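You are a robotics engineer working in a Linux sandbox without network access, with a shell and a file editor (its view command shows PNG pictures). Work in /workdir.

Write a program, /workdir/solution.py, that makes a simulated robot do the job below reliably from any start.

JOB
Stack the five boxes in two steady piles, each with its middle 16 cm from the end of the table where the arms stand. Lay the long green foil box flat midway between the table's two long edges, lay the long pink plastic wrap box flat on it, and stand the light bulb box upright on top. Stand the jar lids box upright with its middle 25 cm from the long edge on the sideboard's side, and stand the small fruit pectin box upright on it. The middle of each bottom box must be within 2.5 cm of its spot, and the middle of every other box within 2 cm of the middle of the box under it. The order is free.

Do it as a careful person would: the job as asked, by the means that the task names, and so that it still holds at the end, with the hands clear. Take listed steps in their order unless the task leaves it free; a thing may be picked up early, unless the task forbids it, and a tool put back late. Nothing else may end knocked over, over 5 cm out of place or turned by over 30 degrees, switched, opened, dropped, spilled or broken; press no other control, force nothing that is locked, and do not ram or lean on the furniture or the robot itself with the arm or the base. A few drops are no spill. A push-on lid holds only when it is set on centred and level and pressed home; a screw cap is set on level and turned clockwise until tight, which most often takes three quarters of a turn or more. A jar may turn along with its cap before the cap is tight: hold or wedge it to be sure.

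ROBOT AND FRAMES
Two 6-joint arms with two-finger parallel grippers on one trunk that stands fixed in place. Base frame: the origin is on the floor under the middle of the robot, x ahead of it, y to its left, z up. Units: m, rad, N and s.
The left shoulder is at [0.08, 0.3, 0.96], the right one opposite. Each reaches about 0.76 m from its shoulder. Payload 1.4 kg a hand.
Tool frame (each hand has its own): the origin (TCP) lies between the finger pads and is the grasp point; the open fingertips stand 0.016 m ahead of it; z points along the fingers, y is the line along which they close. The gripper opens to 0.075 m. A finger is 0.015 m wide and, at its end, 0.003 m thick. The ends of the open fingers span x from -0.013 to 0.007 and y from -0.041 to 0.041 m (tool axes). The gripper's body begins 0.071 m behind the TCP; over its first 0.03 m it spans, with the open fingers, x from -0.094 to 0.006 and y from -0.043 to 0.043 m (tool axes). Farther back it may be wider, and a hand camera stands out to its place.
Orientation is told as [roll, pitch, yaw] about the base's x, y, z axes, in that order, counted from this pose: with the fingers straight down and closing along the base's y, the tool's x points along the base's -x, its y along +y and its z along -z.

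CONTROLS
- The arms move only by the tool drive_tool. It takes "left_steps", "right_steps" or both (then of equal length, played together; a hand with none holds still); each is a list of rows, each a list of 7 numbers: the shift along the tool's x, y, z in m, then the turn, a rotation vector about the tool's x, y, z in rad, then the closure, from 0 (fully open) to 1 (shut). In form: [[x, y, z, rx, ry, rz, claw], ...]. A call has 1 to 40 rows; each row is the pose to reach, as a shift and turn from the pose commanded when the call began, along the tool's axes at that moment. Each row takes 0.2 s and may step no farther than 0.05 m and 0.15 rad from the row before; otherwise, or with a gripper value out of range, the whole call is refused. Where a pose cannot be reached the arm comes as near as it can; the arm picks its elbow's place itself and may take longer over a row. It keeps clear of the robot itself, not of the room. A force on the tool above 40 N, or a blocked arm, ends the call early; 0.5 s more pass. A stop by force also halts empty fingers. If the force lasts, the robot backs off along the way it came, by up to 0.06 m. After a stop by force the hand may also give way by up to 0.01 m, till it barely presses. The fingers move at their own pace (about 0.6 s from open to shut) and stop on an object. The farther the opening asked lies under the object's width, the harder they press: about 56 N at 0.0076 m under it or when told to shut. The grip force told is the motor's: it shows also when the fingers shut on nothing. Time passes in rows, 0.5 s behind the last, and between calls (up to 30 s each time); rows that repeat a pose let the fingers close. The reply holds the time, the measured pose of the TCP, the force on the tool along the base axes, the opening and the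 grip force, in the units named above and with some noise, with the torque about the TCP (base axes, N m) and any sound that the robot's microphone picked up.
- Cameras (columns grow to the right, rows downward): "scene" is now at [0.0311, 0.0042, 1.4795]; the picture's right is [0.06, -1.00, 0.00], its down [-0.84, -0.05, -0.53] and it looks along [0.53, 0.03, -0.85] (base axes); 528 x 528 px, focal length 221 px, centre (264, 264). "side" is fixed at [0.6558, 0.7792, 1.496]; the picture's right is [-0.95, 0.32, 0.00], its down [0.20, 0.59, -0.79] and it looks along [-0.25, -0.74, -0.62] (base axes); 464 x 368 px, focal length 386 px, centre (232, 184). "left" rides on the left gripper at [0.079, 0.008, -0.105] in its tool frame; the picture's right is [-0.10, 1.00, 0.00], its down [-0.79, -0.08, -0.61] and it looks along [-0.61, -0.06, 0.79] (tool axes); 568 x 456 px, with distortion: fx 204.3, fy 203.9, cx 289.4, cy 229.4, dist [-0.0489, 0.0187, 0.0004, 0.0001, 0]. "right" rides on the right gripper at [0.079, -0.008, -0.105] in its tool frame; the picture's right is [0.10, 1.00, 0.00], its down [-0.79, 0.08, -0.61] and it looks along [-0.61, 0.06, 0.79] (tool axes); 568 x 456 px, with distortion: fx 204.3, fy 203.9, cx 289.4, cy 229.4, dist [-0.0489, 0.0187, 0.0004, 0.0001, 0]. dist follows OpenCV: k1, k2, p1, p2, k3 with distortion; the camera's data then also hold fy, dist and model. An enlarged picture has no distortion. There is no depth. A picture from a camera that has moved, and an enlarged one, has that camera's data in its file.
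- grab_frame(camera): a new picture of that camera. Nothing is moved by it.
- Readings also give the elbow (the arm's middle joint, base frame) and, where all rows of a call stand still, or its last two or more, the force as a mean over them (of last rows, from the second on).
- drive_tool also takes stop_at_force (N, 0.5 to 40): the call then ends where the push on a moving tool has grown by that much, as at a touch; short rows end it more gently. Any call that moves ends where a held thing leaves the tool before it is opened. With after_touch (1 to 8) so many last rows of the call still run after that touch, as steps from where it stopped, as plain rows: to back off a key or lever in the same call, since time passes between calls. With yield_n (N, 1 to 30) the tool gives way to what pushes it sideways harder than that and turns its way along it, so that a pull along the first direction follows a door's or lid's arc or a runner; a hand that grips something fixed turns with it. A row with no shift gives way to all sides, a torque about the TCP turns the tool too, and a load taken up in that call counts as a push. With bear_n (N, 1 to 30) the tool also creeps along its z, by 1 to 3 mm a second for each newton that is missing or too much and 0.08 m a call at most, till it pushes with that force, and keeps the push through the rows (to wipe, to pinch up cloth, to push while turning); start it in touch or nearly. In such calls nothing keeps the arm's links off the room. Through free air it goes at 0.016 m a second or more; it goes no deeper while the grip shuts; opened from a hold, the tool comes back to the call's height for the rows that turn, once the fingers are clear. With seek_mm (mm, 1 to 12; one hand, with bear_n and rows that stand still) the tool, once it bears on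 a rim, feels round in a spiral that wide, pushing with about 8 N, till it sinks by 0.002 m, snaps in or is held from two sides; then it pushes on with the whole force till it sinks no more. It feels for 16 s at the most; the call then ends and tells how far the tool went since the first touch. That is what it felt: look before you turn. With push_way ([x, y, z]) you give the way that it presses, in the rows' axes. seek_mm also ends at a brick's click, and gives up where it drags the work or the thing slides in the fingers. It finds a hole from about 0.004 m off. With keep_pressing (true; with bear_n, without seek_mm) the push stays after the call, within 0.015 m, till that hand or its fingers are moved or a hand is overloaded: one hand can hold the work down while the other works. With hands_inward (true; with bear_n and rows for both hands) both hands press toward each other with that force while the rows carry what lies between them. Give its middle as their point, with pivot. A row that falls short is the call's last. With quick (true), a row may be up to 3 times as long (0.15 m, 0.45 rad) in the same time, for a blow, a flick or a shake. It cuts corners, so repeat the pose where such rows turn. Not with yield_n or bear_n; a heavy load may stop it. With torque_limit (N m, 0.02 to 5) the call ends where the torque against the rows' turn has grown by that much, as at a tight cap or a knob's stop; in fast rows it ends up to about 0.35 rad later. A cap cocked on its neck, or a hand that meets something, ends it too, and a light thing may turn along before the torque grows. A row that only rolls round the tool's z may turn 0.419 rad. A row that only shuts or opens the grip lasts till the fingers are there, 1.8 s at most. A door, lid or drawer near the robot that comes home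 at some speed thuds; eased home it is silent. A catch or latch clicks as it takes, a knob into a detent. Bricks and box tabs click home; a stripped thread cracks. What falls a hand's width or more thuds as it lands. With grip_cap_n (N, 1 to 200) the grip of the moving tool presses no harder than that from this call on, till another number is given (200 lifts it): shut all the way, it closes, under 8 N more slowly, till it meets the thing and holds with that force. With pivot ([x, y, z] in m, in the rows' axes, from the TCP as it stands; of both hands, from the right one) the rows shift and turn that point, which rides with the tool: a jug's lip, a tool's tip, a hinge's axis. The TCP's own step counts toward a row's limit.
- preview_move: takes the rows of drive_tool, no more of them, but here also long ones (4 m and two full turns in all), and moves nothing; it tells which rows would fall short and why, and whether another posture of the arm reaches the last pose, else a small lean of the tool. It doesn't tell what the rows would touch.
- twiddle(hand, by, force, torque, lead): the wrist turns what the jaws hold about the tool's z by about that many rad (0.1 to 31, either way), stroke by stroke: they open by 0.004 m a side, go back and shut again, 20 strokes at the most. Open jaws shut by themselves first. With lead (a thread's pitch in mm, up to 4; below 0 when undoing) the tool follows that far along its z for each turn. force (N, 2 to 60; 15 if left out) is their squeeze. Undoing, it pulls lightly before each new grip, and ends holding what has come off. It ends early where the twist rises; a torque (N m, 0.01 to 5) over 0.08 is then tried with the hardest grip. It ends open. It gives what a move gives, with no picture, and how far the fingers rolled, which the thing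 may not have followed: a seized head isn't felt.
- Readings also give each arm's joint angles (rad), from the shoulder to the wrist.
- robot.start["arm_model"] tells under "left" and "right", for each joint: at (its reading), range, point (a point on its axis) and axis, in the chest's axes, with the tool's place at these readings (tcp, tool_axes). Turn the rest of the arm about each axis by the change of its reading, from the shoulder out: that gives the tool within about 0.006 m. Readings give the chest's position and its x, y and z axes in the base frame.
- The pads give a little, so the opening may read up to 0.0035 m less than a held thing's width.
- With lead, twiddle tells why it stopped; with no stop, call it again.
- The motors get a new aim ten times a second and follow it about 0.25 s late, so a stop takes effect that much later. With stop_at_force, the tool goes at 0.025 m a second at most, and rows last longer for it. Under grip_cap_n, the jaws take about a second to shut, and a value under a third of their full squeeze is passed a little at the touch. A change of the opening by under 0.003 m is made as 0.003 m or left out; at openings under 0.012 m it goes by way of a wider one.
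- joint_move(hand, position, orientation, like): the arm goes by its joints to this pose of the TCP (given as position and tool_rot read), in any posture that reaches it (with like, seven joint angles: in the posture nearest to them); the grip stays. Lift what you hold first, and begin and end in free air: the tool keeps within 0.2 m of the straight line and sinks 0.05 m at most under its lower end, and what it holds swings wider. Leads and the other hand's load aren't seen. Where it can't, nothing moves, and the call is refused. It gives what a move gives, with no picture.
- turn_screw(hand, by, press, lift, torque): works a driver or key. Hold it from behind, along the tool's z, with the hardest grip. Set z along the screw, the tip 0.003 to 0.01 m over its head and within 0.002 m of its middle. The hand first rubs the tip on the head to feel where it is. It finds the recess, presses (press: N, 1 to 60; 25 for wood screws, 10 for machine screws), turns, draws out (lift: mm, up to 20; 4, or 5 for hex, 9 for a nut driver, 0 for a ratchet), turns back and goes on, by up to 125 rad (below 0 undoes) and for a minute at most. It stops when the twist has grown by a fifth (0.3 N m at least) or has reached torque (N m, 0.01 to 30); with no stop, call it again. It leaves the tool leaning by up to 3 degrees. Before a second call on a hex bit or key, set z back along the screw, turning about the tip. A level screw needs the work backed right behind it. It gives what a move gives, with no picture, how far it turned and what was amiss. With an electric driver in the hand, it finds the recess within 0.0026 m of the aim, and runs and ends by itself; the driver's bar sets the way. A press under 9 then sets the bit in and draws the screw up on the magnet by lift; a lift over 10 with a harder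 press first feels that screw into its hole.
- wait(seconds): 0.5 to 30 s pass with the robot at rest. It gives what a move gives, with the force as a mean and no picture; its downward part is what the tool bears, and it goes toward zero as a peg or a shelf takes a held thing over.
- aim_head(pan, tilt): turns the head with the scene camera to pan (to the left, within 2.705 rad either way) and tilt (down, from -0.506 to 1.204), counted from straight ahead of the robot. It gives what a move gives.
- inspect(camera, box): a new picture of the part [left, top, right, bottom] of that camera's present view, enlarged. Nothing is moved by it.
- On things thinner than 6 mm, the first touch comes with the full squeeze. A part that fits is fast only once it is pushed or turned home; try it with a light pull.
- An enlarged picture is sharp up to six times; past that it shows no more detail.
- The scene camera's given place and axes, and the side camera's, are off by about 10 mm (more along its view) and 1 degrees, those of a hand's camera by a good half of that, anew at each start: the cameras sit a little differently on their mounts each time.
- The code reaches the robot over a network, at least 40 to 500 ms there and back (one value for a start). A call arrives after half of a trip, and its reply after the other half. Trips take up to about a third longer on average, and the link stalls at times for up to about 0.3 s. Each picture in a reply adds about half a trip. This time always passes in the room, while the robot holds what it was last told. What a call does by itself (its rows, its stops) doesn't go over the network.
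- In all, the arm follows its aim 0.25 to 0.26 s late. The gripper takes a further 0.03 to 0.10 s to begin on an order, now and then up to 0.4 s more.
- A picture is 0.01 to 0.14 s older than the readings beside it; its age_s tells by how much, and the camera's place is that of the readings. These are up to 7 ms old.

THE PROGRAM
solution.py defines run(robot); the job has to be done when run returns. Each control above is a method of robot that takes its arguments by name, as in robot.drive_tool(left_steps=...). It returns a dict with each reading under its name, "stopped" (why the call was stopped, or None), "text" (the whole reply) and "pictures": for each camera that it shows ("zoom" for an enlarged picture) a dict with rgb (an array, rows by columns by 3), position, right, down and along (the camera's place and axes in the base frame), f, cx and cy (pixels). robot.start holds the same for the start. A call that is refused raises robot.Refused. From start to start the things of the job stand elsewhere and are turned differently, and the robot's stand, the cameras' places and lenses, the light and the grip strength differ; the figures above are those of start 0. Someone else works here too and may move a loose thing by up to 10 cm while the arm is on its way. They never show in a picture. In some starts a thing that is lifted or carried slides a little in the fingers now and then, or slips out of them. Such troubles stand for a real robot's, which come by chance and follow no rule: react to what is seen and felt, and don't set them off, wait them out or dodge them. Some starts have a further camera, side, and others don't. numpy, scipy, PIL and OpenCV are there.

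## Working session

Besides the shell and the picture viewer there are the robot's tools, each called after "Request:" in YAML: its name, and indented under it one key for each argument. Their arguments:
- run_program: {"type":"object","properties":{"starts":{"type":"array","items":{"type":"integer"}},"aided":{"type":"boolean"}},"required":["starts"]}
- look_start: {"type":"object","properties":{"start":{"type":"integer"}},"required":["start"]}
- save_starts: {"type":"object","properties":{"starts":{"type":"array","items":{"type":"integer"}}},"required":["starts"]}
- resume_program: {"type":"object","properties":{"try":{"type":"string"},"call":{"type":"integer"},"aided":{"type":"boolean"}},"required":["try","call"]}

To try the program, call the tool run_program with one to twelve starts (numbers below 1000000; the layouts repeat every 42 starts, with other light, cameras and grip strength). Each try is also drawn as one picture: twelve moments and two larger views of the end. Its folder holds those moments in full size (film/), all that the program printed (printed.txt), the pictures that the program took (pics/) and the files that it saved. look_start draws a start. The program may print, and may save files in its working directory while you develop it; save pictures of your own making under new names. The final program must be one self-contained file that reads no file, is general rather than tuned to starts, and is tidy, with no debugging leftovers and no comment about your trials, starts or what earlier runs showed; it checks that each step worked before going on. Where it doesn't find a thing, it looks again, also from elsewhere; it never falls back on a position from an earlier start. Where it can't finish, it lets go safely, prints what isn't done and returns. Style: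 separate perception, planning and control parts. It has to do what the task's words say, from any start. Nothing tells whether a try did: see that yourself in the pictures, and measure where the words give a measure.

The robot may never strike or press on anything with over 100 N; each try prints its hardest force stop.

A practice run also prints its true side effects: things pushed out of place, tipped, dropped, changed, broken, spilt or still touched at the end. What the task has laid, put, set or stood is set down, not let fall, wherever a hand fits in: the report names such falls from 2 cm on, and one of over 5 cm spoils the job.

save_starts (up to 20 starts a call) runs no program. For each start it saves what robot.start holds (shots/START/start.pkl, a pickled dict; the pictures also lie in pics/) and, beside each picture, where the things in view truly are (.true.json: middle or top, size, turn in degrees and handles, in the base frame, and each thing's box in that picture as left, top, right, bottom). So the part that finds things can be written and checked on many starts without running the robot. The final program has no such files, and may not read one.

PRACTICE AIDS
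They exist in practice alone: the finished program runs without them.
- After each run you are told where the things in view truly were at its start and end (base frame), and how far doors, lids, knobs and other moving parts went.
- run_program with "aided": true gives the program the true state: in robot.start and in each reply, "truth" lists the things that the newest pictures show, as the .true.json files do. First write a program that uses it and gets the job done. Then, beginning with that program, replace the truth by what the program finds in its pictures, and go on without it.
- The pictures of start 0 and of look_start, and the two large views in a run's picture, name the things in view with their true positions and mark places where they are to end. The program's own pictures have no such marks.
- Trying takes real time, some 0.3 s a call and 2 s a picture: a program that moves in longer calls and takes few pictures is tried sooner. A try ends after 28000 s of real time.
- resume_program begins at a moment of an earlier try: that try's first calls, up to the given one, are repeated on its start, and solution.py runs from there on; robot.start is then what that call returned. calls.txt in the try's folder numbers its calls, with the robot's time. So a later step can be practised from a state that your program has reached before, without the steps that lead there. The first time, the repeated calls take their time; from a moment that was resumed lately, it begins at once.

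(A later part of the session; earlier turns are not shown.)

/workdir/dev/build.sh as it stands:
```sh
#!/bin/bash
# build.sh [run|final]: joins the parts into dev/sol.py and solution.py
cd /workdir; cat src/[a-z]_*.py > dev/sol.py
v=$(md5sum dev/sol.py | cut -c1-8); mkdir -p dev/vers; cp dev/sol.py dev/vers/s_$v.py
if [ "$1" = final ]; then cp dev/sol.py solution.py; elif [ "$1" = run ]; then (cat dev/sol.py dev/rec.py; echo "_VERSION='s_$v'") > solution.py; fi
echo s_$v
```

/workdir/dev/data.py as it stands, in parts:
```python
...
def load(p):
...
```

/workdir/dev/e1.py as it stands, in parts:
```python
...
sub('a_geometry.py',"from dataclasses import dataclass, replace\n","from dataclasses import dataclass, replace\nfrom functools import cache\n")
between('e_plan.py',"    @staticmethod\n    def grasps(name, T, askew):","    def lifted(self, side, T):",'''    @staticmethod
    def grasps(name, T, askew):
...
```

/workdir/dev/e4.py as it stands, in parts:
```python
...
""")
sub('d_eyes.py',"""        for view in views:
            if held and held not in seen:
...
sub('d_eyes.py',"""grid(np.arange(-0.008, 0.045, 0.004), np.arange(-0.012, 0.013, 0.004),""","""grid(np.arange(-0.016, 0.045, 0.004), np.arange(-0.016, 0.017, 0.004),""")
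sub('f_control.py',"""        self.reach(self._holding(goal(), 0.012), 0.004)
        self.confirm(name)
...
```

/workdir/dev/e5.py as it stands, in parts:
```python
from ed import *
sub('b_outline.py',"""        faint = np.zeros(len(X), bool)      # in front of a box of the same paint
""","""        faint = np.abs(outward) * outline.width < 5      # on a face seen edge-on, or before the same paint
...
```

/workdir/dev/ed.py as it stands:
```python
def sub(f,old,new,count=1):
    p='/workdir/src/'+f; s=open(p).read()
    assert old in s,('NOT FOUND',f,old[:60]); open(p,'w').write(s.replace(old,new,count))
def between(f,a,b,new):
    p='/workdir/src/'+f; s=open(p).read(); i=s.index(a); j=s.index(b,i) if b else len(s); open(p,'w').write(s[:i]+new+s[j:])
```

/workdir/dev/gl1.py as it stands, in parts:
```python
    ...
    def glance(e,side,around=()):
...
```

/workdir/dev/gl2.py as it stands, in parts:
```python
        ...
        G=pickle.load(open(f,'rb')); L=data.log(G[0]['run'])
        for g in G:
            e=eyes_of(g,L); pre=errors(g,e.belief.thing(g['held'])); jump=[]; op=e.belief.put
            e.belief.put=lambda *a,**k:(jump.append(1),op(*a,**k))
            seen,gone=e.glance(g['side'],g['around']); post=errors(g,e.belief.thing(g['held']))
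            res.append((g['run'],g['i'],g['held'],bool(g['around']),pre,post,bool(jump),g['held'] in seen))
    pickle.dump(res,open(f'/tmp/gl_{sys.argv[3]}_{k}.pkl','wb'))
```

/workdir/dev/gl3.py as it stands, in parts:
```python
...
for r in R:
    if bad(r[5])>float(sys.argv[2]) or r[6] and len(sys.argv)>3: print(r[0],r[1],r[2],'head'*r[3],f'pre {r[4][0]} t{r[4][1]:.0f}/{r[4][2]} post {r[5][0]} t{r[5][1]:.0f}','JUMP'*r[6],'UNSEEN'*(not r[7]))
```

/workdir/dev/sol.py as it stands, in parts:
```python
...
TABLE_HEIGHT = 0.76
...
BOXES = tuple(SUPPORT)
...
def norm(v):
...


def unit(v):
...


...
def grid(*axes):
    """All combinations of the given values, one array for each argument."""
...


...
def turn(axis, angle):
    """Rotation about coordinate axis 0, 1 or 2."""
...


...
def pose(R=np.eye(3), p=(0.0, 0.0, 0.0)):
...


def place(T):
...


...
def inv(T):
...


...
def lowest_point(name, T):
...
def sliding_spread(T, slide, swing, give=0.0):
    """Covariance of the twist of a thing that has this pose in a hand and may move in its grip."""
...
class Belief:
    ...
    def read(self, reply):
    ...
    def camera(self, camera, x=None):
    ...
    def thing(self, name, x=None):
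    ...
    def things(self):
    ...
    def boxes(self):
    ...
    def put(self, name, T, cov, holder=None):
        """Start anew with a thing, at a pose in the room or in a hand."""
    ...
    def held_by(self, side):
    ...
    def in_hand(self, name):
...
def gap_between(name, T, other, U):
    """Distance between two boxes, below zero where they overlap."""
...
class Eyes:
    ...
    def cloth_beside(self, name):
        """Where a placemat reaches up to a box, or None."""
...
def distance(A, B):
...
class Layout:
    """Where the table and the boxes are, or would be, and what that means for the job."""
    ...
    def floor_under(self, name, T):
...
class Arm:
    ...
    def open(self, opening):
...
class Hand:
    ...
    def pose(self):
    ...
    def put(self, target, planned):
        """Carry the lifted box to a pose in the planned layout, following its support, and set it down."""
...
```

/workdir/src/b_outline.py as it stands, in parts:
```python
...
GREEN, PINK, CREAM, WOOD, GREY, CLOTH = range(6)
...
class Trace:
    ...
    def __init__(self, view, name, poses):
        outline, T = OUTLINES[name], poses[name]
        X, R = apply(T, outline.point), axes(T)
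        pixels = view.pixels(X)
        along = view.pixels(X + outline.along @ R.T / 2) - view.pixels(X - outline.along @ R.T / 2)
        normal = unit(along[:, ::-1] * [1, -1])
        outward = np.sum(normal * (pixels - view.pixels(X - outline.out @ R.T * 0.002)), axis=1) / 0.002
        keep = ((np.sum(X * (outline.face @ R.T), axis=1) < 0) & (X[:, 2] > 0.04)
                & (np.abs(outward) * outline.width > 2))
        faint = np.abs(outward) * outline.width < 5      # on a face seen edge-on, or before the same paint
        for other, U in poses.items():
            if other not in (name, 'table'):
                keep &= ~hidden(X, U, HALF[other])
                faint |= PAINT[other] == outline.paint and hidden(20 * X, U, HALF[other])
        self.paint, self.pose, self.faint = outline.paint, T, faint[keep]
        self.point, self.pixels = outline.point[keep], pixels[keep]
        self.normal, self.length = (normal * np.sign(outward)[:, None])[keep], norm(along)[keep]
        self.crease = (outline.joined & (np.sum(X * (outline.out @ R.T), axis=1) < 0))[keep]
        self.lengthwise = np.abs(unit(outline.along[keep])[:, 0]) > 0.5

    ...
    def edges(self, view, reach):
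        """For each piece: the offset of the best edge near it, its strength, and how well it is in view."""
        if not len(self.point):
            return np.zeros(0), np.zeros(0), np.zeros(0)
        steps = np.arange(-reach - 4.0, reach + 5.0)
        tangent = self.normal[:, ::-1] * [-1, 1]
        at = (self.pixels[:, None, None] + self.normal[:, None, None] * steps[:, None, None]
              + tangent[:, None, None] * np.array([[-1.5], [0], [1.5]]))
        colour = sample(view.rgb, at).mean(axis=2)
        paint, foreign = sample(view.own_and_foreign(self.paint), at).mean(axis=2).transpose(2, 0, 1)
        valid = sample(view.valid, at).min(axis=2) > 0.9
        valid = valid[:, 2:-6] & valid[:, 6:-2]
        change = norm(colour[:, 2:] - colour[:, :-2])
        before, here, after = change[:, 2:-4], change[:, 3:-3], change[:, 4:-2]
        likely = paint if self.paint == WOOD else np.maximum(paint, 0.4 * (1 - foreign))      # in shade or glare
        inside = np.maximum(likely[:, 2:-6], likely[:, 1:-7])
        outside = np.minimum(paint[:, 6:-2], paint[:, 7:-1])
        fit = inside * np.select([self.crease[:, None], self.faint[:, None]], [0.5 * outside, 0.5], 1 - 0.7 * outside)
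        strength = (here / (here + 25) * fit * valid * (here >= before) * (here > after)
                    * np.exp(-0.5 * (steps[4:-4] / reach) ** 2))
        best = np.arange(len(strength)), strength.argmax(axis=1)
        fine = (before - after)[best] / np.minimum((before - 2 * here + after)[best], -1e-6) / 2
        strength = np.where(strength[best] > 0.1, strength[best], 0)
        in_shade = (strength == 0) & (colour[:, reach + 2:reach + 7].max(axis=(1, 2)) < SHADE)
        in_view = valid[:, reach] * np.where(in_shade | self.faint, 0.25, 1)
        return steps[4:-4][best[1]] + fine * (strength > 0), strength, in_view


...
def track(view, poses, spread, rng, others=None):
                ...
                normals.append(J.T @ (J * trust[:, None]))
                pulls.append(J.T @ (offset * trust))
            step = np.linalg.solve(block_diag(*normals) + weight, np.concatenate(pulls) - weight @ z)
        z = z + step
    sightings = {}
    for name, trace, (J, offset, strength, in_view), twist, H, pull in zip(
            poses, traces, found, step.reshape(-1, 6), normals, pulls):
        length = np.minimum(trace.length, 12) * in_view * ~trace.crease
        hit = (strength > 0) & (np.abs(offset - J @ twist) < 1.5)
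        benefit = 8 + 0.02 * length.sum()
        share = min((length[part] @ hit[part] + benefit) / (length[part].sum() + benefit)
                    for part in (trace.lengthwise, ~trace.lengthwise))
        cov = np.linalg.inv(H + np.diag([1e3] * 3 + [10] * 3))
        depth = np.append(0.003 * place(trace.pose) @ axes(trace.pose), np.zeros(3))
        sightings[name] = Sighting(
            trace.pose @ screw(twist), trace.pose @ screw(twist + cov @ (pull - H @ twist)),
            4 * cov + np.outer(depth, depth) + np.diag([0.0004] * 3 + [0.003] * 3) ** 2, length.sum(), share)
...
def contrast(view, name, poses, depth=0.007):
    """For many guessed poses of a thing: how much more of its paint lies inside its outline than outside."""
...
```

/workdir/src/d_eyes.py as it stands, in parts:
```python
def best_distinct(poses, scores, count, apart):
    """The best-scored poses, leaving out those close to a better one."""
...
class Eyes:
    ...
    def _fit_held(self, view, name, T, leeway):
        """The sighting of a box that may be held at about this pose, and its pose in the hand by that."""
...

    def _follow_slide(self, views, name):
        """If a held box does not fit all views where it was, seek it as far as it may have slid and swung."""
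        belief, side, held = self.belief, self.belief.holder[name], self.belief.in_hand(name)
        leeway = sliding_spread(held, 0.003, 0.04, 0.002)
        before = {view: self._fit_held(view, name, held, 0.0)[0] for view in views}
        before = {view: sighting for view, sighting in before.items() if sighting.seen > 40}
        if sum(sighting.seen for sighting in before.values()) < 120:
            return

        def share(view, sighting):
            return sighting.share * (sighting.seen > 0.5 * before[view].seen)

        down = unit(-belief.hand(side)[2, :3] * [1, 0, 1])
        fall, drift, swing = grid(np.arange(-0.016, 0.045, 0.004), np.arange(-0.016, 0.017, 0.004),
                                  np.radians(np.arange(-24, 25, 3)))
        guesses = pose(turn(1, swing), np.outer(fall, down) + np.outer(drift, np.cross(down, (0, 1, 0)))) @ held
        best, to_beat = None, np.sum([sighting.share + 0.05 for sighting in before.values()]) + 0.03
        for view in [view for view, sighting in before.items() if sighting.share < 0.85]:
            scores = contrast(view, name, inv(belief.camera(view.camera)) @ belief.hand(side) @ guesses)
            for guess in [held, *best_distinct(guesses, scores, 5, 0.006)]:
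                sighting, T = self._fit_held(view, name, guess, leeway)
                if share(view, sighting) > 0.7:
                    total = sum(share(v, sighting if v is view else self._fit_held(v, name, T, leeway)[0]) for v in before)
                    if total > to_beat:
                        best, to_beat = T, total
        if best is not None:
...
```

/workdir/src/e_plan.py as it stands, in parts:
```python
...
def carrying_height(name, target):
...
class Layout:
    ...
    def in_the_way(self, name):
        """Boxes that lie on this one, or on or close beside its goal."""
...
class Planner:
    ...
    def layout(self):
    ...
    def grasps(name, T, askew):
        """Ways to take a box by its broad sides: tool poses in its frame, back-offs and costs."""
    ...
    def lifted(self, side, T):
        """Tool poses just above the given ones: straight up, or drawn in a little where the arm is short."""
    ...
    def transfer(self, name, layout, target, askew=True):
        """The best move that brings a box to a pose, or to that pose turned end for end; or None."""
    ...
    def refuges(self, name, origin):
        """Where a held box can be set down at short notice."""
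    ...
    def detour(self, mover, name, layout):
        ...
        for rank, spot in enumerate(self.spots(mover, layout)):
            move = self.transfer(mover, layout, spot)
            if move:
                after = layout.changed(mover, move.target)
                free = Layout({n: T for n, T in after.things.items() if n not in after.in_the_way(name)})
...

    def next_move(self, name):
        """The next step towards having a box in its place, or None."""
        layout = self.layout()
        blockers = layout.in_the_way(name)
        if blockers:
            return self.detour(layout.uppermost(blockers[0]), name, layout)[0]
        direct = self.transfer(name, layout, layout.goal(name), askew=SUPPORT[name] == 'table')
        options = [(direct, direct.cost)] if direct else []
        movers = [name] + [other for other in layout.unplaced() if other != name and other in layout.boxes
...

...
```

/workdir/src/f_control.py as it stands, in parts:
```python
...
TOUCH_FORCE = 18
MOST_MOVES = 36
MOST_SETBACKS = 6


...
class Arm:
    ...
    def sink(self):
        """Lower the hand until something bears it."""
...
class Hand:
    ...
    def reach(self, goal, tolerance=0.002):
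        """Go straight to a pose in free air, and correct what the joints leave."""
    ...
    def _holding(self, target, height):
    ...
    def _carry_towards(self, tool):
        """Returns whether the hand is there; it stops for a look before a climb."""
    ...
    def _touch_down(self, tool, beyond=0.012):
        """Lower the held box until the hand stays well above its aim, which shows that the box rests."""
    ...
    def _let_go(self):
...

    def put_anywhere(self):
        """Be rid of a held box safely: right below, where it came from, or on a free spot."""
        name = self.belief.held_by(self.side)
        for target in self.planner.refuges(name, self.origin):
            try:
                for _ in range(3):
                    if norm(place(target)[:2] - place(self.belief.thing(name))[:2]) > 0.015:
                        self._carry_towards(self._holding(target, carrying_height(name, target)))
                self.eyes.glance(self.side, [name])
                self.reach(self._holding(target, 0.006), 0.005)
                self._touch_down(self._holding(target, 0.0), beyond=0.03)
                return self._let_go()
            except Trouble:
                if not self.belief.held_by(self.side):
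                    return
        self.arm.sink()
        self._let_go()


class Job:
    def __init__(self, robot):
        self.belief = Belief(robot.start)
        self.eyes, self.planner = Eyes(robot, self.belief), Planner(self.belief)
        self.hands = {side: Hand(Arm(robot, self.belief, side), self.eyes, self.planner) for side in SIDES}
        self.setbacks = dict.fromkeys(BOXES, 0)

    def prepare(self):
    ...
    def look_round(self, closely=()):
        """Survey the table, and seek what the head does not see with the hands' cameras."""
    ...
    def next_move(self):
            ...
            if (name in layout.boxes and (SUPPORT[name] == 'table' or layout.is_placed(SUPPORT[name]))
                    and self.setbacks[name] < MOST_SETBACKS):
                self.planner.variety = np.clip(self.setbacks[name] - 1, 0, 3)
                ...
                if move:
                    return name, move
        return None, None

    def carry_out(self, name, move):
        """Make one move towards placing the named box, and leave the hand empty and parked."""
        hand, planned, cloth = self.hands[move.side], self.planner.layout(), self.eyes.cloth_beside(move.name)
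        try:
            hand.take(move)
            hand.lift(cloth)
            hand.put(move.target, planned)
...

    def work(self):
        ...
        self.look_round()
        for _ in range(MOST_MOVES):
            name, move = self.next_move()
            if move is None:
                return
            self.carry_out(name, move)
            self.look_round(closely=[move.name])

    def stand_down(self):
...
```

```bash
cd /workdir/dev; export OMP_NUM_THREADS=1 OPENBLAS_NUM_THREADS=1; cat > /tmp/e.py <<'E'
from ed import *
sub('b_outline.py',"""        self.paint, self.pose, self.faint = outline.paint, T, faint[keep]
""","""        shadowed = (outline.paint == CREAM) & (X[:, 1] > 0) & (X[:, 2] < 0.2)      # right under a gripper
        self.paint, self.pose, self.faint, self.shadowed = outline.paint, T, (faint | shadowed)[keep], shadowed[keep]
        self.tolerance = np.maximum(1.5, 0.0007 * view.f / X[keep, 2])
""")
sub('b_outline.py',"""        likely = paint if self.paint == WOOD else np.maximum(paint, 0.4 * (1 - foreign))      # in shade or glare
""","""        foreign = foreign * ~self.shadowed[:, None]
        likely = paint if self.paint == WOOD else np.maximum(paint, 0.4 * (1 - foreign))      # in shade or glare
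""")
sub('b_outline.py',"(np.abs(offset - J @ twist) < 1.5)","(np.abs(offset - J @ twist) < trace.tolerance)")
between('d_eyes.py',"    def _follow_slide(",None,'''    def _slides(self, name):
        """Poses in the hand to which a held box may have slid and swung, short of what lies under it."""
        hand, held = self.belief.hand(self.belief.holder[name]), self.belief.in_hand(name)
        down = unit(-hand[2, :3] * [1, 0, 1])
        fall, drift, swing = grid(np.arange(-0.016, 0.045, 0.004), np.arange(-0.016, 0.017, 0.004),
                                  np.radians(np.arange(-24, 25, 3)))
        slides = pose(turn(1, swing), np.outer(fall, down) + np.outer(drift, np.cross(down, (0, 1, 0)))) @ held
        return slides[self._is_above_floor(name, slides)]

    def _is_above_floor(self, name, in_hand):
        belief = self.belief
        floor = Layout(belief.things()).floor_under(name, belief.thing(name))
        return lowest_point(name, belief.hand(belief.holder[name]) @ in_hand) > min(
            floor, lowest_point(name, belief.thing(name))) - 0.005

    def _follow_slide(self, views, name):
        """If a held box does not fit all views where it was, seek it as far as it may have slid and swung."""
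        belief, side, held = self.belief, self.belief.holder[name], self.belief.in_hand(name)
        leeway = sliding_spread(held, 0.003, 0.04, 0.002)
        fits = {view: self._fit_held(view, name, held, 0.0) for view in views}
        seen = {view: sighting.seen for view, (sighting, _) in fits.items() if sighting.seen > 40}
        shares = {view: fits[view][0].share * (distance(fits[view][1], held) < 0.015) for view in seen}
        if sum(seen.values()) < 120:
            return

        def share(view, sighting):
            return sighting.share * (sighting.seen > 0.5 * seen[view])

        best, to_beat, guesses = None, sum(shares.values()) + 0.05 * len(shares) + 0.03, self._slides(name)
        for view in [view for view in seen if shares[view] < 0.85]:
            scores = contrast(view, name, inv(belief.camera(view.camera)) @ belief.hand(side) @ guesses)
            for guess in [held, *best_distinct(guesses, scores, 5, 0.006)]:
                sighting, T = self._fit_held(view, name, guess, leeway)
                if share(view, sighting) > 0.7 and self._is_above_floor(name, T):
                    after = [share(v, sighting if v is view else self._fit_held(v, name, T, leeway)[0]) for v in seen]
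                    if sum(after) > to_beat:
                        best, to_beat = T, sum(after)
                        self.note = (list(shares.values()), after, list(seen.values()), distance(T, held))
        if best is not None:
            belief.put(name, best, sliding_spread(best, 0.004, 0.05, 0.002), side)
''')
E
PYTHONPATH=. python3 /tmp/e.py; ./build.sh
python3 - <<'E'
import re
s=open('gl2.py').read()
s=s.replace("        for g in G:\n","        for g in G:\n            if os.environ.get('FEW') and (g['run'],g['i']) not in few: continue\n")
s=s.replace("res=[]\n","res=[]\n    import os; R=[r for f in glob.glob('/tmp/gl_a_*.pkl') for r in pickle.load(open(f,'rb'))]\n    few={r[:2] for r in R if r[6] or not r[7] or max(np.linalg.norm(r[4][0]),np.linalg.norm(r[5][0]))>7}\n")
s=s.replace("g['held'] in seen))","g['held'] in seen,getattr(e,'note',None)))")
open('gl2.py','w').write(s)
s=open('gl3.py').read()
s=s.replace("'UNSEEN'*(not r[7]))","'UNSEEN'*(not r[7]),*([np.array(r[8][0])*100,np.array(r[8][1])*100,np.array(r[8][2]),round(r[8][3]*1000)] if len(r)>8 and r[8] else []))")
open('gl3.py','w').write(s)
E
time (FEW=1 python3 gl2.py 0 2 b & FEW=1 python3 gl2.py 1 2 b & wait); python3 gl3.py b 8 j
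```

```text
s_76ac0310
176 looks; jumps 83 unseen 8 post>7 37 pre>7 72
014_start27 99 foil head pre [-2.  1. -2.] t0/0 post [-6.  1. -1.] t0 JUMP  [92. 63.] [100.  97.] [276.  91.] 9
014_start27 156 lids head pre [-0.  1. 20.] t2/2 post [ 1. -0. -1.] t2 JUMP  [  0. 100.] [ 97. 100.] [360. 361.] 21
014_start27 188 lids head pre [-1.  3. 10.] t0/5 post [-2. -1. -1.] t5 JUMP  [64.  0.] [100. 100.] [288. 206.] 22
014_start27 219 pectin head pre [-3.  0. 21.] t0/2 post [-0. -0. -0.] t2 JUMP  [0. 0.] [100. 100.] [283. 353.] 23
014_start27 222 pectin head pre [-1.  4. 25.] t1/1 post [-0.  2. -0.] t2 JUMP  [69. 42.] [100.  60.] [245. 181.] 25
014_start28 55 foil head pre [-12.  -0.  -2.] t0/1 post [-12.  -1.  -1.] t0  
014_start28 59 foil  pre [-15.  -2.  -3.] t0/1 post [-15.  -1.  -2.] t1  
014_start28 63 foil head pre [-15.  -0.  -3.] t0/0 post [ 0.  0. -1.] t1 JUMP  [100.  15.] [100.  97.] [281. 156.] 17
014_start28 125 lids head pre [21.  8. 15.] t0/4 post [17.  2. 11.] t1 JUMP  [100.  56.] [100. 100.] [308. 156.] 18
014_start31 100 foil head pre [-1. -1. -1.] t0/0 post [-2. -0. -0.] t0 JUMP  [100.  68.] [100.  94.] [286. 225.] 9
014_start31 207 pectin head pre [  1.  -1. -11.] t2/9 post [ 1.  0. -8.] t1  
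014_start35 196 bulbs head pre [-1. -0.  1.] t0/1 post [-0. -0.  1.] t0 JUMP  [44. 66.] [ 75. 100.] [626.  75.] 1
014_start35 204 bulbs head pre [-1. -0. -1.] t1/1 post [-1. -0. -1.] t1 JUMP  [74. 48.] [74. 91.] [587.  58.] 1
014_start36 65 foil head pre [-2.  0. -2.] t0/0 post [-2.  1. -1.] t0 JUMP  [100.  49.] [100.  91.] [269. 237.] 17
014_start36 249 pectin  pre [2. 1. 0.] t0/1 post [1. 2. 3.] t3 JUMP  [0.] [94.] [270.] 13
014_start36 285 bulbs head pre [ 6.  0. 13.] t1/3 post [ 6. -0. -1.] t3 JUMP  [ 0. 80.] [97. 97.] [617. 228.] 24
014_start37 169 pectin head pre [ 0. -2. -1.] t1/0 post [ 1. -1. -2.] t1 JUMP  [99. 64.] [100.  97.] [106.  53.] 7
014_start39 234 bulbs head pre [ 7. -0. -1.] t1/0 post [ 7.  0. -2.] t0 JUMP  [ 78. 100.] [ 98. 100.] [469. 147.] 2
014_start61 201 pectin head pre [-1. -2.  1.] t1/2 post [-8.  1.  1.] t3 JUMP  [76. 74.] [83. 91.] [173.  53.] 9
014_start61 235 bulbs  pre [ 3.  0. -1.] t0/1 post [ 3.  0. -3.] t1 JUMP  [71.] [100.] [552.] 1
014_start61 241 bulbs head pre [ 4.  1. -3.] t1/1 post [ 3.  0. -3.] t1 JUMP  [ 71. 100.] [100. 100.] [481. 175.] 1
021_start19 238 bulbs head pre [ 7. -1. -2.] t0/0 post [ 7. -1. -2.] t0 JUMP  [71. 96.] [98. 96.] [545. 173.] 1
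021_start19 241 bulbs  pre [ 7. -1. -1.] t0/0 post [ 6. -1. -2.] t0 JUMP  [71.] [91.] [545.] 0
021_start19 249 bulbs head pre [ 8. -1. -3.] t1/1 post [ 7. -1. -2.] t1 JUMP  [70. 95.] [98. 95.] [477. 130.] 3
021_start42 164 pectin head pre [-3. -1. 17.] t1/0 post [-0. -0.  0.] t0 JUMP  [ 65. 100.] [100. 100.] [329. 243.] 17
021_start43 220 bulbs head pre [ 3. -1. 21.] t0/0 post [ 5.  1. -1.] t0 JUMP  [59. 87.] [100.  83.] [555. 203.] 22
021_start44 259 bulbs head pre [  8.   2. -12.] t0/4 post [ 1.  0. -2.] t4 JUMP  [71. 79.] [84. 98.] [563. 125.] 19
021_start44 264 bulbs  pre [ 1.  2. -2.] t1/26 post [ 1.  1. -0.] t26 JUMP  [37.] [97.] [405.] 87
021_start47 201 pectin head pre [-1.  3.  2.] t1/2 post [-3.  3. -1.] t1 JUMP  [99. 63.] [95. 97.] [198.  56.] 14
021_start48 239 bulbs head pre [ 2. -1.  3.] t0/1 post [ 3.  1. -1.] t1 JUMP  [71. 81.] [100.  76.] [579. 208.] 20
021_start48 242 bulbs head pre [ 5. -2.  1.] t1/0 post [ 5. -1. -1.] t0 JUMP  [71. 96.] [98. 96.] [579. 192.] 1
021_start48 245 bulbs  pre [ 4. -0.  0.] t0/1 post [ 4.  0. -1.] t0 JUMP  [71.] [91.] [579.] 1
021_start48 250 bulbs head pre [ 5. -1. -1.] t0/0 post [ 5. -1. -0.] t0 JUMP  [70. 96.] [100.  96.] [503. 186.] 1
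021_start49 92 foil head pre [1. 0. 6.] t0/5 post [-0. -0.  0.] t5 JUMP  [ 0. 49.] [ 82. 100.] [418. 126.] 16
021_start49 160 lids head pre [2. 1. 5.] t0/2 post [ 0. -0.  5.] t2 JUMP  [98. 57.] [ 84. 100.] [255.  63.] 21
021_start49 238 bulbs  pre [-1. -1. -0.] t0/0 post [-0. -1. -2.] t0 JUMP  [85.] [99.] [526.] 1
021_start49 239 bulbs head pre [-0. -1. -1.] t0/0 post [-0. -1. -1.] t0 JUMP  [ 76. 100.] [ 93. 100.] [526. 267.] 1
021_start49 244 bulbs head pre [ 0. -0. -1.] t1/0 post [ 0.  0. -0.] t1 JUMP  [ 76. 100.] [ 98. 100.] [445. 205.] 2
021_start50 241 bulbs head pre [  4.  -0. -10.] t0/4 post [-2. -2. -1.] t4 JUMP  [74. 96.] [95. 96.] [563.  75.] 18
021_start50 249 bulbs head pre [  6.   0. -12.] t2/1 post [-3. -1. -0.] t1 JUMP  [  0. 100.] [ 98. 100.] [478. 114.] 17
021_start52 239 bulbs head pre [ 12.   2. -19.] t7/0 post [ 1. -0. -2.] t0 JUMP  [74.  0.] [ 77. 100.] [594. 263.] 29
021_start52 270 bulbs head pre [-1. -1. -0.] t1/0 post [-0.  0. -2.] t0 JUMP  [70. 95.] [96. 95.] [620. 191.] 0
021_start52 274 bulbs  pre [ 1.  0. -1.] t0/0 post [ 0.  1. -2.] t0 JUMP  [71.] [99.] [620.] 1
021_start53 187 pectin  pre [ 1. -0. -0.] t0/1 post [0. 0. 1.] t1 JUMP  [79.] [99.] [216.] 17
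021_start53 234 bulbs head pre [-1.  0. -0.] t1/0 post [-1. -1. -1.] t0 JUMP  [ 78. 100.] [100. 100.] [454. 197.] 2
022_start19 151 wrap head pre [ 1. -2. -0.] t1/1 post [ 1. -2.  1.] t2 JUMP  [100.  73.] [100.  95.] [282. 156.] 7
022_start19 186 lids head pre [ 1.  0. -6.] t1/2 post [-2. -0. -1.] t2 JUMP  [ 52. 100.] [ 88. 100.] [319. 201.] 12
022_start19 250 bulbs head pre [ 4. -2. -1.] t0/0 post [ 5. -1. -2.] t0 JUMP  [60. 97.] [100.  97.] [568. 215.] 2
022_start19 253 bulbs head pre [ 7. -0. -1.] t0/0 post [ 7. -1. -2.] t0 JUMP  [60. 95.] [98. 95.] [568. 181.] 2
022_start19 256 bulbs  pre [ 7. -1. -1.] t1/1 post [ 6. -1. -2.] t1 JUMP  [60.] [100.] [568.] 1
022_start19 257 bulbs head pre [ 6. -1. -1.] t1/1 post [ 6. -1. -2.] t1 JUMP  [60. 95.] [80. 95.] [568. 228.] 2
022_start19 264 bulbs head pre [ 7. -1. -3.] t1/1 post [ 7. -1. -2.] t1 JUMP  [76. 95.] [ 98. 100.] [496. 134.] 2
022_start54 69 foil head pre [ 1.  3. -2.] t0/0 post [ 1.  3. -1.] t0 JUMP  [100.  45.] [100.  97.] [318. 132.] 8
022_start54 71 foil head pre [ -2.   5. -26.] t11/0 post [ 2.  3. -1.] t1 JUMP  [29. 94.] [100.  72.] [312. 139.] 48
022_start54 224 bulbs head pre [-0. -2. 21.] t0/0 post [ 0. -0. -0.] t1 JUMP  [0. 0.] [ 90. 100.] [599. 483.] 25
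022_start54 269 bulbs head pre [-7.  1. -1.] t1/0 post [-7.  0. -1.] t0 JUMP  [ 79. 100.] [ 96. 100.] [454. 182.] 2
022_start55 303 pectin head pre [ 0.  3. -2.] t0/0 post [ 0.  1. -3.] t1 JUMP  [98. 83.] [98. 96.] [120.  87.] 7
022_start56 67 foil head pre [ 1.  2. -1.] t1/0 post [ 4.  2. -1.] t0 JUMP  [84. 79.] [92. 96.] [220.  40.] 5
022_start61 263 bulbs head pre [ 2. -2.  0.] t1/0 post [ 3. -1. -1.] t0 JUMP  [80. 89.] [ 98. 100.] [448. 169.] 1
022_start62 94 foil head pre [ 1.  2. 31.] t2/0 post [ 1.  1. -1.] t0 JUMP  [ 8. 30.] [100.  97.] [209.  46.] 30
022_start62 98 foil  pre [14. -3. -1.] t0/1 post [14. -1. -1.] t1  
022_start62 105 foil head pre [16.  2. -1.] t2/0 post [13.  1. -2.] t1  
022_start62 107 foil head pre [-10.   2. -27.] t19/0 post [ 2.  1. -2.] t0 JUMP  [17. 93.] [100.  97.] [300.  76.] 73
022_start62 211 pectin head pre [-0. -1. 19.] t1/0 post [ 0. -0. -0.] t1 JUMP  [  0. 100.] [ 99. 100.] [255. 344.] 17
022_start63 106 foil head pre [  3.  -2. -16.] t1/7 post [ 8. -1.  1.] t3 JUMP  [0.] [83.] [140.] 24
022_start63 113 foil head pre [  2.   1. -16.] t1/7 post [  1.   1. -17.] t1  UNSEEN
022_start63 115 foil head pre [ 19.   1. -18.] t7/7 post [ 19.   1. -18.] t7  
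023_start19 263 bulbs head pre [ 5. -0. -2.] t0/0 post [ 5.  1. -3.] t0 JUMP  [60. 96.] [100.  96.] [565. 203.] 2
023_start19 266 bulbs head pre [ 7.  1. -1.] t0/0 post [ 7.  1. -2.] t0 JUMP  [60. 95.] [98. 95.] [565. 175.] 2
023_start19 269 bulbs  pre [ 8.  1. -0.] t0/1 post [ 7.  0. -2.] t1 JUMP  [60.] [100.] [564.] 2
023_start19 270 bulbs head pre [ 7.  0. -2.] t1/1 post [ 7.  0. -2.] t1 JUMP  [60. 96.] [100.  96.] [564. 227.] 0
023_start19 276 bulbs head pre [ 9.  2. -2.] t1/0 post [ 8.  1. -2.] t1  
023_start55 104 foil head pre [ 2.  1. -2.] t0/0 post [-7. -2.  9.] t2 JUMP  [100.  58.] [100.  97.] [271. 107.] 21
023_start55 200 pectin head pre [-2. -0. 23.] t0/4 post [ 0. -1.  1.] t4 JUMP  [0. 0.] [ 98. 100.] [285. 250.] 24
023_start55 240 pectin head pre [ 1.  3. -1.] t0/0 post [-0.  3. -4.] t3 JUMP  [99. 66.] [99. 82.] [125.  78.] 16
023_start55 266 bulbs head pre [-7. -3. 26.] t1/2 post [ 1. -0. -1.] t2 JUMP  [38. 83.] [100.  83.] [574. 193.] 35
023_start55 268 bulbs head pre [ 1. -0. -0.] t1/2 post [ 1.  0. -0.] t2 JUMP  [100.  58.] [100.  85.] [644. 264.] 5
023_start55 330 bulbs head pre [-0.  0.  0.] t0/1 post [-0. -0.  1.] t1 JUMP  [38. 60.] [ 38. 100.] [593.  44.] 4
023_start55 336 bulbs head pre [ 1.  0. -1.] t1/0 post [ 1.  0. -2.] t1 JUMP  [43. 97.] [ 79. 100.] [496.  63.] 3
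023_start63 244 bulbs head pre [ 5. -1.  9.] t4/1 post [ 1.  1. -1.] t0 JUMP  [0. 0.] [ 83. 100.] [564. 400.] 18
023_start67 59 foil head pre [ 1.  6. 32.] t2/4 post [ 1.  1. -0.] t3 JUMP  [ 7. 31.] [100. 100.] [200.  60.] 34
023_start67 62 foil  pre [ 7.  5. 15.] t9/7 post [ 3.  3. -3.] t5 JUMP  [0.] [100.] [380.] 50
023_start67 63 foil head pre [ 6.  5. 13.] t9/7 post [ 2.  2. -2.] t5 JUMP  [ 0. 77.] [100. 100.] [389.  84.] 52
023_start67 188 pectin head pre [ 1. -0. -1.] t1/0 post [ 1.  1. -1.] t1 JUMP  [100.  38.] [100. 100.] [189.  49.] 12
023_start68 62 wrap  pre [-1. -1.  0.] t0/0 post [10. -1. -0.] t0 JUMP  [84.] [100.] [277.] 12
023_start68 226 pectin head pre [  7.   1. -18.] t1/9 post [ 1. -0. -1.] t10 JUMP  [71. 70.] [ 99. 100.] [277. 201.] 41
023_start68 288 pectin head pre [-1.  2. 23.] t1/1 post [-0.  0. -0.] t1 JUMP  [42.  0.] [ 98. 100.] [280. 340.] 22
023_start69 265 bulbs head pre [10.  2. -4.] t0/0 post [ 9.  2. -2.] t0  
023_start69 269 bulbs  pre [ 9.  3. -4.] t0/1 post [ 8.  3. -2.] t1  
023_start69 274 bulbs head pre [10.  3. -4.] t1/0 post [ 8.  2. -2.] t0  
023_start70 176 pectin head pre [-1.  2. -0.] t1/0 post [-1.  1.  4.] t4 JUMP  [78.] [96.] [155.] 15
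023_start72 113 foil head pre [ 0.  0. -3.] t0/0 post [-0.  0. -3.] t0 JUMP  [100.  69.] [100.  91.] [273. 224.] 9
023_start73 255 bulbs  pre [-2. -2. -0.] t0/1 post [-2. -1. -1.] t1 JUMP  [70.] [98.] [527.] 3
023_start73 262 bulbs head pre [-2. -1. -1.] t1/0 post [-2. -1. -1.] t0 JUMP  [69. 90.] [86. 90.] [447. 236.] 4
real	2m45.279s
user	4m48.632s
sys	0m2.449s
```

```bash
cd /workdir/dev; export OMP_NUM_THREADS=1 OPENBLAS_NUM_THREADS=1; cat > /tmp/e.py <<'E'
from ed import *
sub('e_plan.py',"""            move = self.transfer(mover, layout, spot)
            if move:
""","""            move = self.transfer(mover, layout, spot)
            if move and distance(move.target, layout.boxes[mover]) > 0.025:
""")
sub('e_plan.py',"""        layout = self.layout()
        blockers = layout.in_the_way(name)
        if blockers:
""","""        layout = self.layout()
        if not len(self.grasps(name, layout.boxes[name], askew=False)[0]):
            return None
        blockers = layout.in_the_way(name)
        if blockers:
""")
sub('f_control.py',"""MOST_MOVES = 36
MOST_SETBACKS = 6
""","""MOST_MOVES = 12         # for the sake of one box
MOST_SETBACKS = 6
""")
sub('f_control.py',"""        self.setbacks = dict.fromkeys(BOXES, 0)
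""","""        self.moves, self.setbacks = dict.fromkeys(BOXES, 0), dict.fromkeys(BOXES, 0)
""")
sub('f_control.py',"""                    and self.setbacks[name] < MOST_SETBACKS):""","""                    and self.moves[name] < MOST_MOVES and self.setbacks[name] < MOST_SETBACKS):""")
sub('f_control.py',"""        hand, planned, cloth = self.hands[move.side], self.planner.layout(), self.eyes.cloth_beside(move.name)
        try:
""","""        hand, planned, cloth = self.hands[move.side], self.planner.layout(), self.eyes.cloth_beside(move.name)
        self.moves[name] += 1
        try:
""")
sub('f_control.py',"""        for _ in range(MOST_MOVES):
            name, move = self.next_move()
            if move is None:
                return
            self.carry_out(name, move)
            self.look_round(closely=[move.name])
""","""        while step := self.next_move():
            name, move = step
            self.carry_out(name, move)
            self.look_round(closely=[move.name])
""")
sub('f_control.py',"""                    return name, move
        return None, None
""","""                    return name, move
        return None
""")
between('f_control.py',"    def put_anywhere(","class Job",'''    def put_anywhere(self):
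        """Be rid of a held box safely: right below, where it came from, or on a free spot."""
        name, raised = self.belief.held_by(self.side), False
        for target in self.planner.refuges(name, self.origin):
            try:
                for _ in range(3):
                    if norm(place(target)[:2] - place(self.belief.thing(name))[:2]) > 0.015:
                        if not raised:
                            raised = True
                            self._rise(name)
                        self._carry_towards(self._holding(target, carrying_height(name, target)))
                self.eyes.glance(self.side, [name])
                self.reach(self._holding(target, 0.006), 0.005)
                self._touch_down(self._holding(target, 0.0), beyond=0.03)
                return self._let_go()
            except Trouble:
                if not self.belief.held_by(self.side):
                    return
        self.arm.sink()
        self._let_go()


''')
E
cp vers/s_76ac0310.py /tmp/; (python3 gl2.py 0 2 c s_76ac0310 & python3 gl2.py 1 2 c s_76ac0310 & wait) > /tmp/gl.log 2>&1; python3 gl3.py c 7
```

```text
Still running in the background as job /tmp/bash_jobs.1000/7b23dd91d858 (pid 8867).
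```

```bash
cd /workdir/dev; python3 - <<'E'
s=open('/tmp/e.py').read()
i=s.index("between('f_control.py',\"    def put_anywhere(\"")
s=s[:i]+'''between('f_control.py',"    def put_anywhere(","class Job",\'\'\'    def _put_roughly(self, name, target):
        def is_far():
            return norm(place(target)[:2] - place(self.belief.thing(name))[:2]) > 0.015

        if is_far() and self.planner.layout().room_round(name) < 0.02:
            self.reach(self.planner.lifted(self.side, self.pose()), 0.008)
            self.eyes.glance(self.side, [name])
        for _ in range(3):
            if is_far():
                self._carry_towards(self._holding(target, carrying_height(name, target)))
        self.eyes.glance(self.side, [name])
        self.reach(self._holding(target, 0.006), 0.005)
        self._touch_down(self._holding(target, 0.0), beyond=0.03)
        self._let_go()

    def put_anywhere(self):
        """Be rid of a held box safely: right below, where it came from, or on a free spot."""
        name = self.belief.held_by(self.side)
        for target in self.planner.refuges(name, self.origin):
            with suppress(Trouble):
                self._put_roughly(name, target)
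            if not self.belief.held_by(self.side):
                return
        self.arm.sink()
        self._let_go()


\'\'\')
sub('e_plan.py',"""    def goal(self, name):
""","""    def room_round(self, name):
        \\"\\"\\"How far a box is from the table and from every other box.\\"\\"\\"
        T = self.boxes[name]
        return min([lowest_point(name, T) - TABLE_HEIGHT]
                   + [gap_between(name, T, other, U) for other, U in self.boxes.items() if other != name])

    def goal(self, name):
""")
'''
open('/tmp/e.py','w').write(s)
E
PYTHONPATH=. python3 /tmp/e.py; grep -n "room_round" -A4 ../src/e_plan.py | head
```

```text
147:    def room_round(self, name):
148-        """How far a box is from the table and from every other box."""
149-        T = self.boxes[name]
150-        return min([lowest_point(name, T) - TABLE_HEIGHT]
151-                   + [gap_between(name, T, other, U) for other, U in self.boxes.items() if other != name])
```

```bash
cat /tmp/bash_jobs.1000/7b23dd91d858/stdout /tmp/gl.log
```

```text
1312 looks; jumps 95 unseen 10 post>7 38 pre>7 72
014_start28 55 foil head pre [-12.  -0.  -2.] t0/1 post [-12.  -1.  -1.] t0  
014_start28 59 foil  pre [-15.  -2.  -3.] t0/1 post [-15.  -1.  -2.] t1  
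014_start28 125 lids head pre [21.  8. 15.] t0/4 post [17.  2. 11.] t1 JUMP  [100.  56.] [100. 100.] [308. 156.] 18
014_start31 207 pectin head pre [  1.  -1. -11.] t2/9 post [ 1.  0. -8.] t1  
014_start32 204 pectin head pre [ 0.  2. -7.] t2/3 post [ 1. -0. -7.] t2  
014_start39 225 bulbs head pre [ 7. -1. -2.] t0/0 post [ 7. -0. -2.] t0  
014_start39 228 bulbs  pre [ 8.  1. -1.] t0/0 post [ 7.  0. -2.] t1  
014_start39 229 bulbs head pre [ 7.  0. -1.] t0/0 post [ 7.  0. -2.] t0  
014_start61 201 pectin head pre [-1. -2.  1.] t1/2 post [-8.  1.  1.] t3 JUMP  [76. 74.] [83. 91.] [173.  53.] 9
021_start19 238 bulbs head pre [ 7. -1. -2.] t0/0 post [ 7. -1. -2.] t0 JUMP  [71. 96.] [98. 96.] [545. 173.] 1
021_start19 249 bulbs head pre [ 8. -1. -3.] t1/1 post [ 7. -1. -2.] t1 JUMP  [70. 95.] [98. 95.] [477. 130.] 3
021_start42 204 pectin  pre [0. 0. 8.] t0/2 post [2. 1. 8.] t1  
022_start19 253 bulbs head pre [ 7. -0. -1.] t0/0 post [ 7. -1. -2.] t0 JUMP  [60. 95.] [98. 95.] [568. 181.] 2
022_start19 264 bulbs head pre [ 7. -1. -3.] t1/1 post [ 7. -1. -2.] t1 JUMP  [76. 95.] [ 98. 100.] [496. 134.] 2
022_start54 260 bulbs head pre [-7.  1. -0.] t0/0 post [-7.  1.  0.] t1  
022_start54 263 bulbs  pre [-8.  0.  0.] t0/1 post [-8.  0. -0.] t0  UNSEEN
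022_start54 264 bulbs head pre [-8.  0. -0.] t0/1 post [-8.  0. -0.] t0  
022_start57 246 bulbs  pre [6. 2. 2.] t0/1 post [ 7.  1. -1.] t1  
022_start57 247 bulbs head pre [6. 1. 2.] t0/1 post [ 7.  1. -1.] t1  
022_start60 242 bulbs head pre [-8. -1. -0.] t0/0 post [-7. -1. -1.] t0  
022_start60 245 bulbs  pre [-7. -2. -1.] t0/1 post [-7. -2. -2.] t1  
022_start60 246 bulbs head pre [-7. -2. -1.] t0/1 post [-7. -2. -2.] t1  
022_start60 251 bulbs head pre [-7. -0. -1.] t2/0 post [-8. -1. -1.] t1  
022_start62 98 foil  pre [14. -3. -1.] t0/1 post [14. -1. -1.] t1  
022_start62 105 foil head pre [16.  2. -1.] t2/0 post [13.  1. -2.] t1  
022_start63 106 foil head pre [  3.  -2. -16.] t1/7 post [ 8. -1.  1.] t3 JUMP  [0.] [83.] [140.] 24
022_start63 113 foil head pre [  2.   1. -16.] t1/7 post [  1.   1. -17.] t1  UNSEEN
022_start63 115 foil head pre [ 19.   1. -18.] t7/7 post [ 19.   1. -18.] t7  
023_start19 266 bulbs head pre [ 7.  1. -1.] t0/0 post [ 7.  1. -2.] t0 JUMP  [60. 95.] [98. 95.] [565. 175.] 2
023_start19 269 bulbs  pre [ 8.  1. -0.] t0/1 post [ 7.  0. -2.] t1 JUMP  [60.] [100.] [564.] 2
023_start19 270 bulbs head pre [ 7.  0. -2.] t1/1 post [ 7.  0. -2.] t1 JUMP  [60. 96.] [100.  96.] [564. 227.] 0
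023_start19 276 bulbs head pre [ 9.  2. -2.] t1/0 post [ 8.  1. -2.] t1  
023_start55 104 foil head pre [ 2.  1. -2.] t0/0 post [-7. -2.  9.] t2 JUMP  [100.  58.] [100.  97.] [271. 107.] 21
023_start68 62 wrap  pre [-1. -1.  0.] t0/0 post [10. -1. -0.] t0 JUMP  [84.] [100.] [277.] 12
023_start69 215 pectin head pre [-4.  3.  8.] t0/2 post [-5.  4.  5.] t1  
023_start69 265 bulbs head pre [10.  2. -4.] t0/0 post [ 9.  2. -2.] t0  
023_start69 269 bulbs  pre [ 9.  3. -4.] t0/1 post [ 8.  3. -2.] t1  
023_start69 274 bulbs head pre [10.  3. -4.] t1/0 post [ 8.  2. -2.] t0  
```

```bash
cd /workdir/dev; export OMP_NUM_THREADS=1 OPENBLAS_NUM_THREADS=1; cat > /tmp/e.py <<'E'
from ed import *
sub('d_eyes.py',"""                        self.note = (list(shares.values()), after, list(seen.values()), distance(T, held))
""","")
E
PYTHONPATH=. python3 /tmp/e.py; ./build.sh run; python3 mock.py 3 7 26 2>&1 | tail -20; cat rec.py
```

```text
s_e0b5686d
3 Both piles stand.
    wL0 fR5 wL1 lR1 pR1 bL2 sim 336s calls 127 cpu 9s {'UNREACH': -0.5} h [32, 90, 26, 130, 140]
7 Both piles stand.
    wL0 fL3 wL1 lR2 pR2 bL2 sim 336s calls 127 cpu 8s {} h [34, 90, 25, 129, 139]
26 Both piles stand.
    wL1 fR2 wL1 lR1 pR1 bL10 bL2 sim 362s calls 138 cpu 12s {'UNREACH': -1.5} h [33, 89, 27, 129, 139]

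# ---- development recorder ----
import pickle as _pickle, time as _time
_SHORT={'box of aluminum foil':'foil','box of fruit pectin':'pectin','box of jar lids':'lids','box of light bulbs':'bulbs','box of plastic wrap':'wrap'}
class _Recorder:
    def __init__(s,robot):
        s._r=robot; s.start=robot.start; s.Refused=robot.Refused; s._f=open('log.pkl','wb'); s._n=0; s._p=0; s._t=0; s._save('start',{},robot.start)
    def _save(s,name,kw,r):
        if isinstance(r,dict):
            s._t=r.get('t',s._t); s._p+=len(r.get('pictures',{}))
            r=dict(r); r['pictures']={c:{k:v for k,v in p.items() if k!='rgb'} for c,p in r.get('pictures',{}).items()}
        _pickle.dump((name,kw,r),s._f); s._f.flush()
    def __getattr__(s,name):
        def call(**kw):
            try: r=getattr(s._r,name)(**kw)
            except s.Refused as e:
                s._save(name,kw,'REFUSED '+str(e)); raise
            s._n+=1; s._save(name,kw,r); return r
        return call
_run=run
def run(robot):
    t=_time.time(); c=_time.process_time(); rec=_Recorder(robot)
    with open('sol_used.txt','w') as f: f.write(_VERSION)
    try: _run(rec)
    finally: print(f'[dev] real {_time.time()-t:.0f}s cpu {_time.process_time()-c:.0f}s sim {rec._t:.0f}s calls {rec._n} pics {rec._p}')
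```

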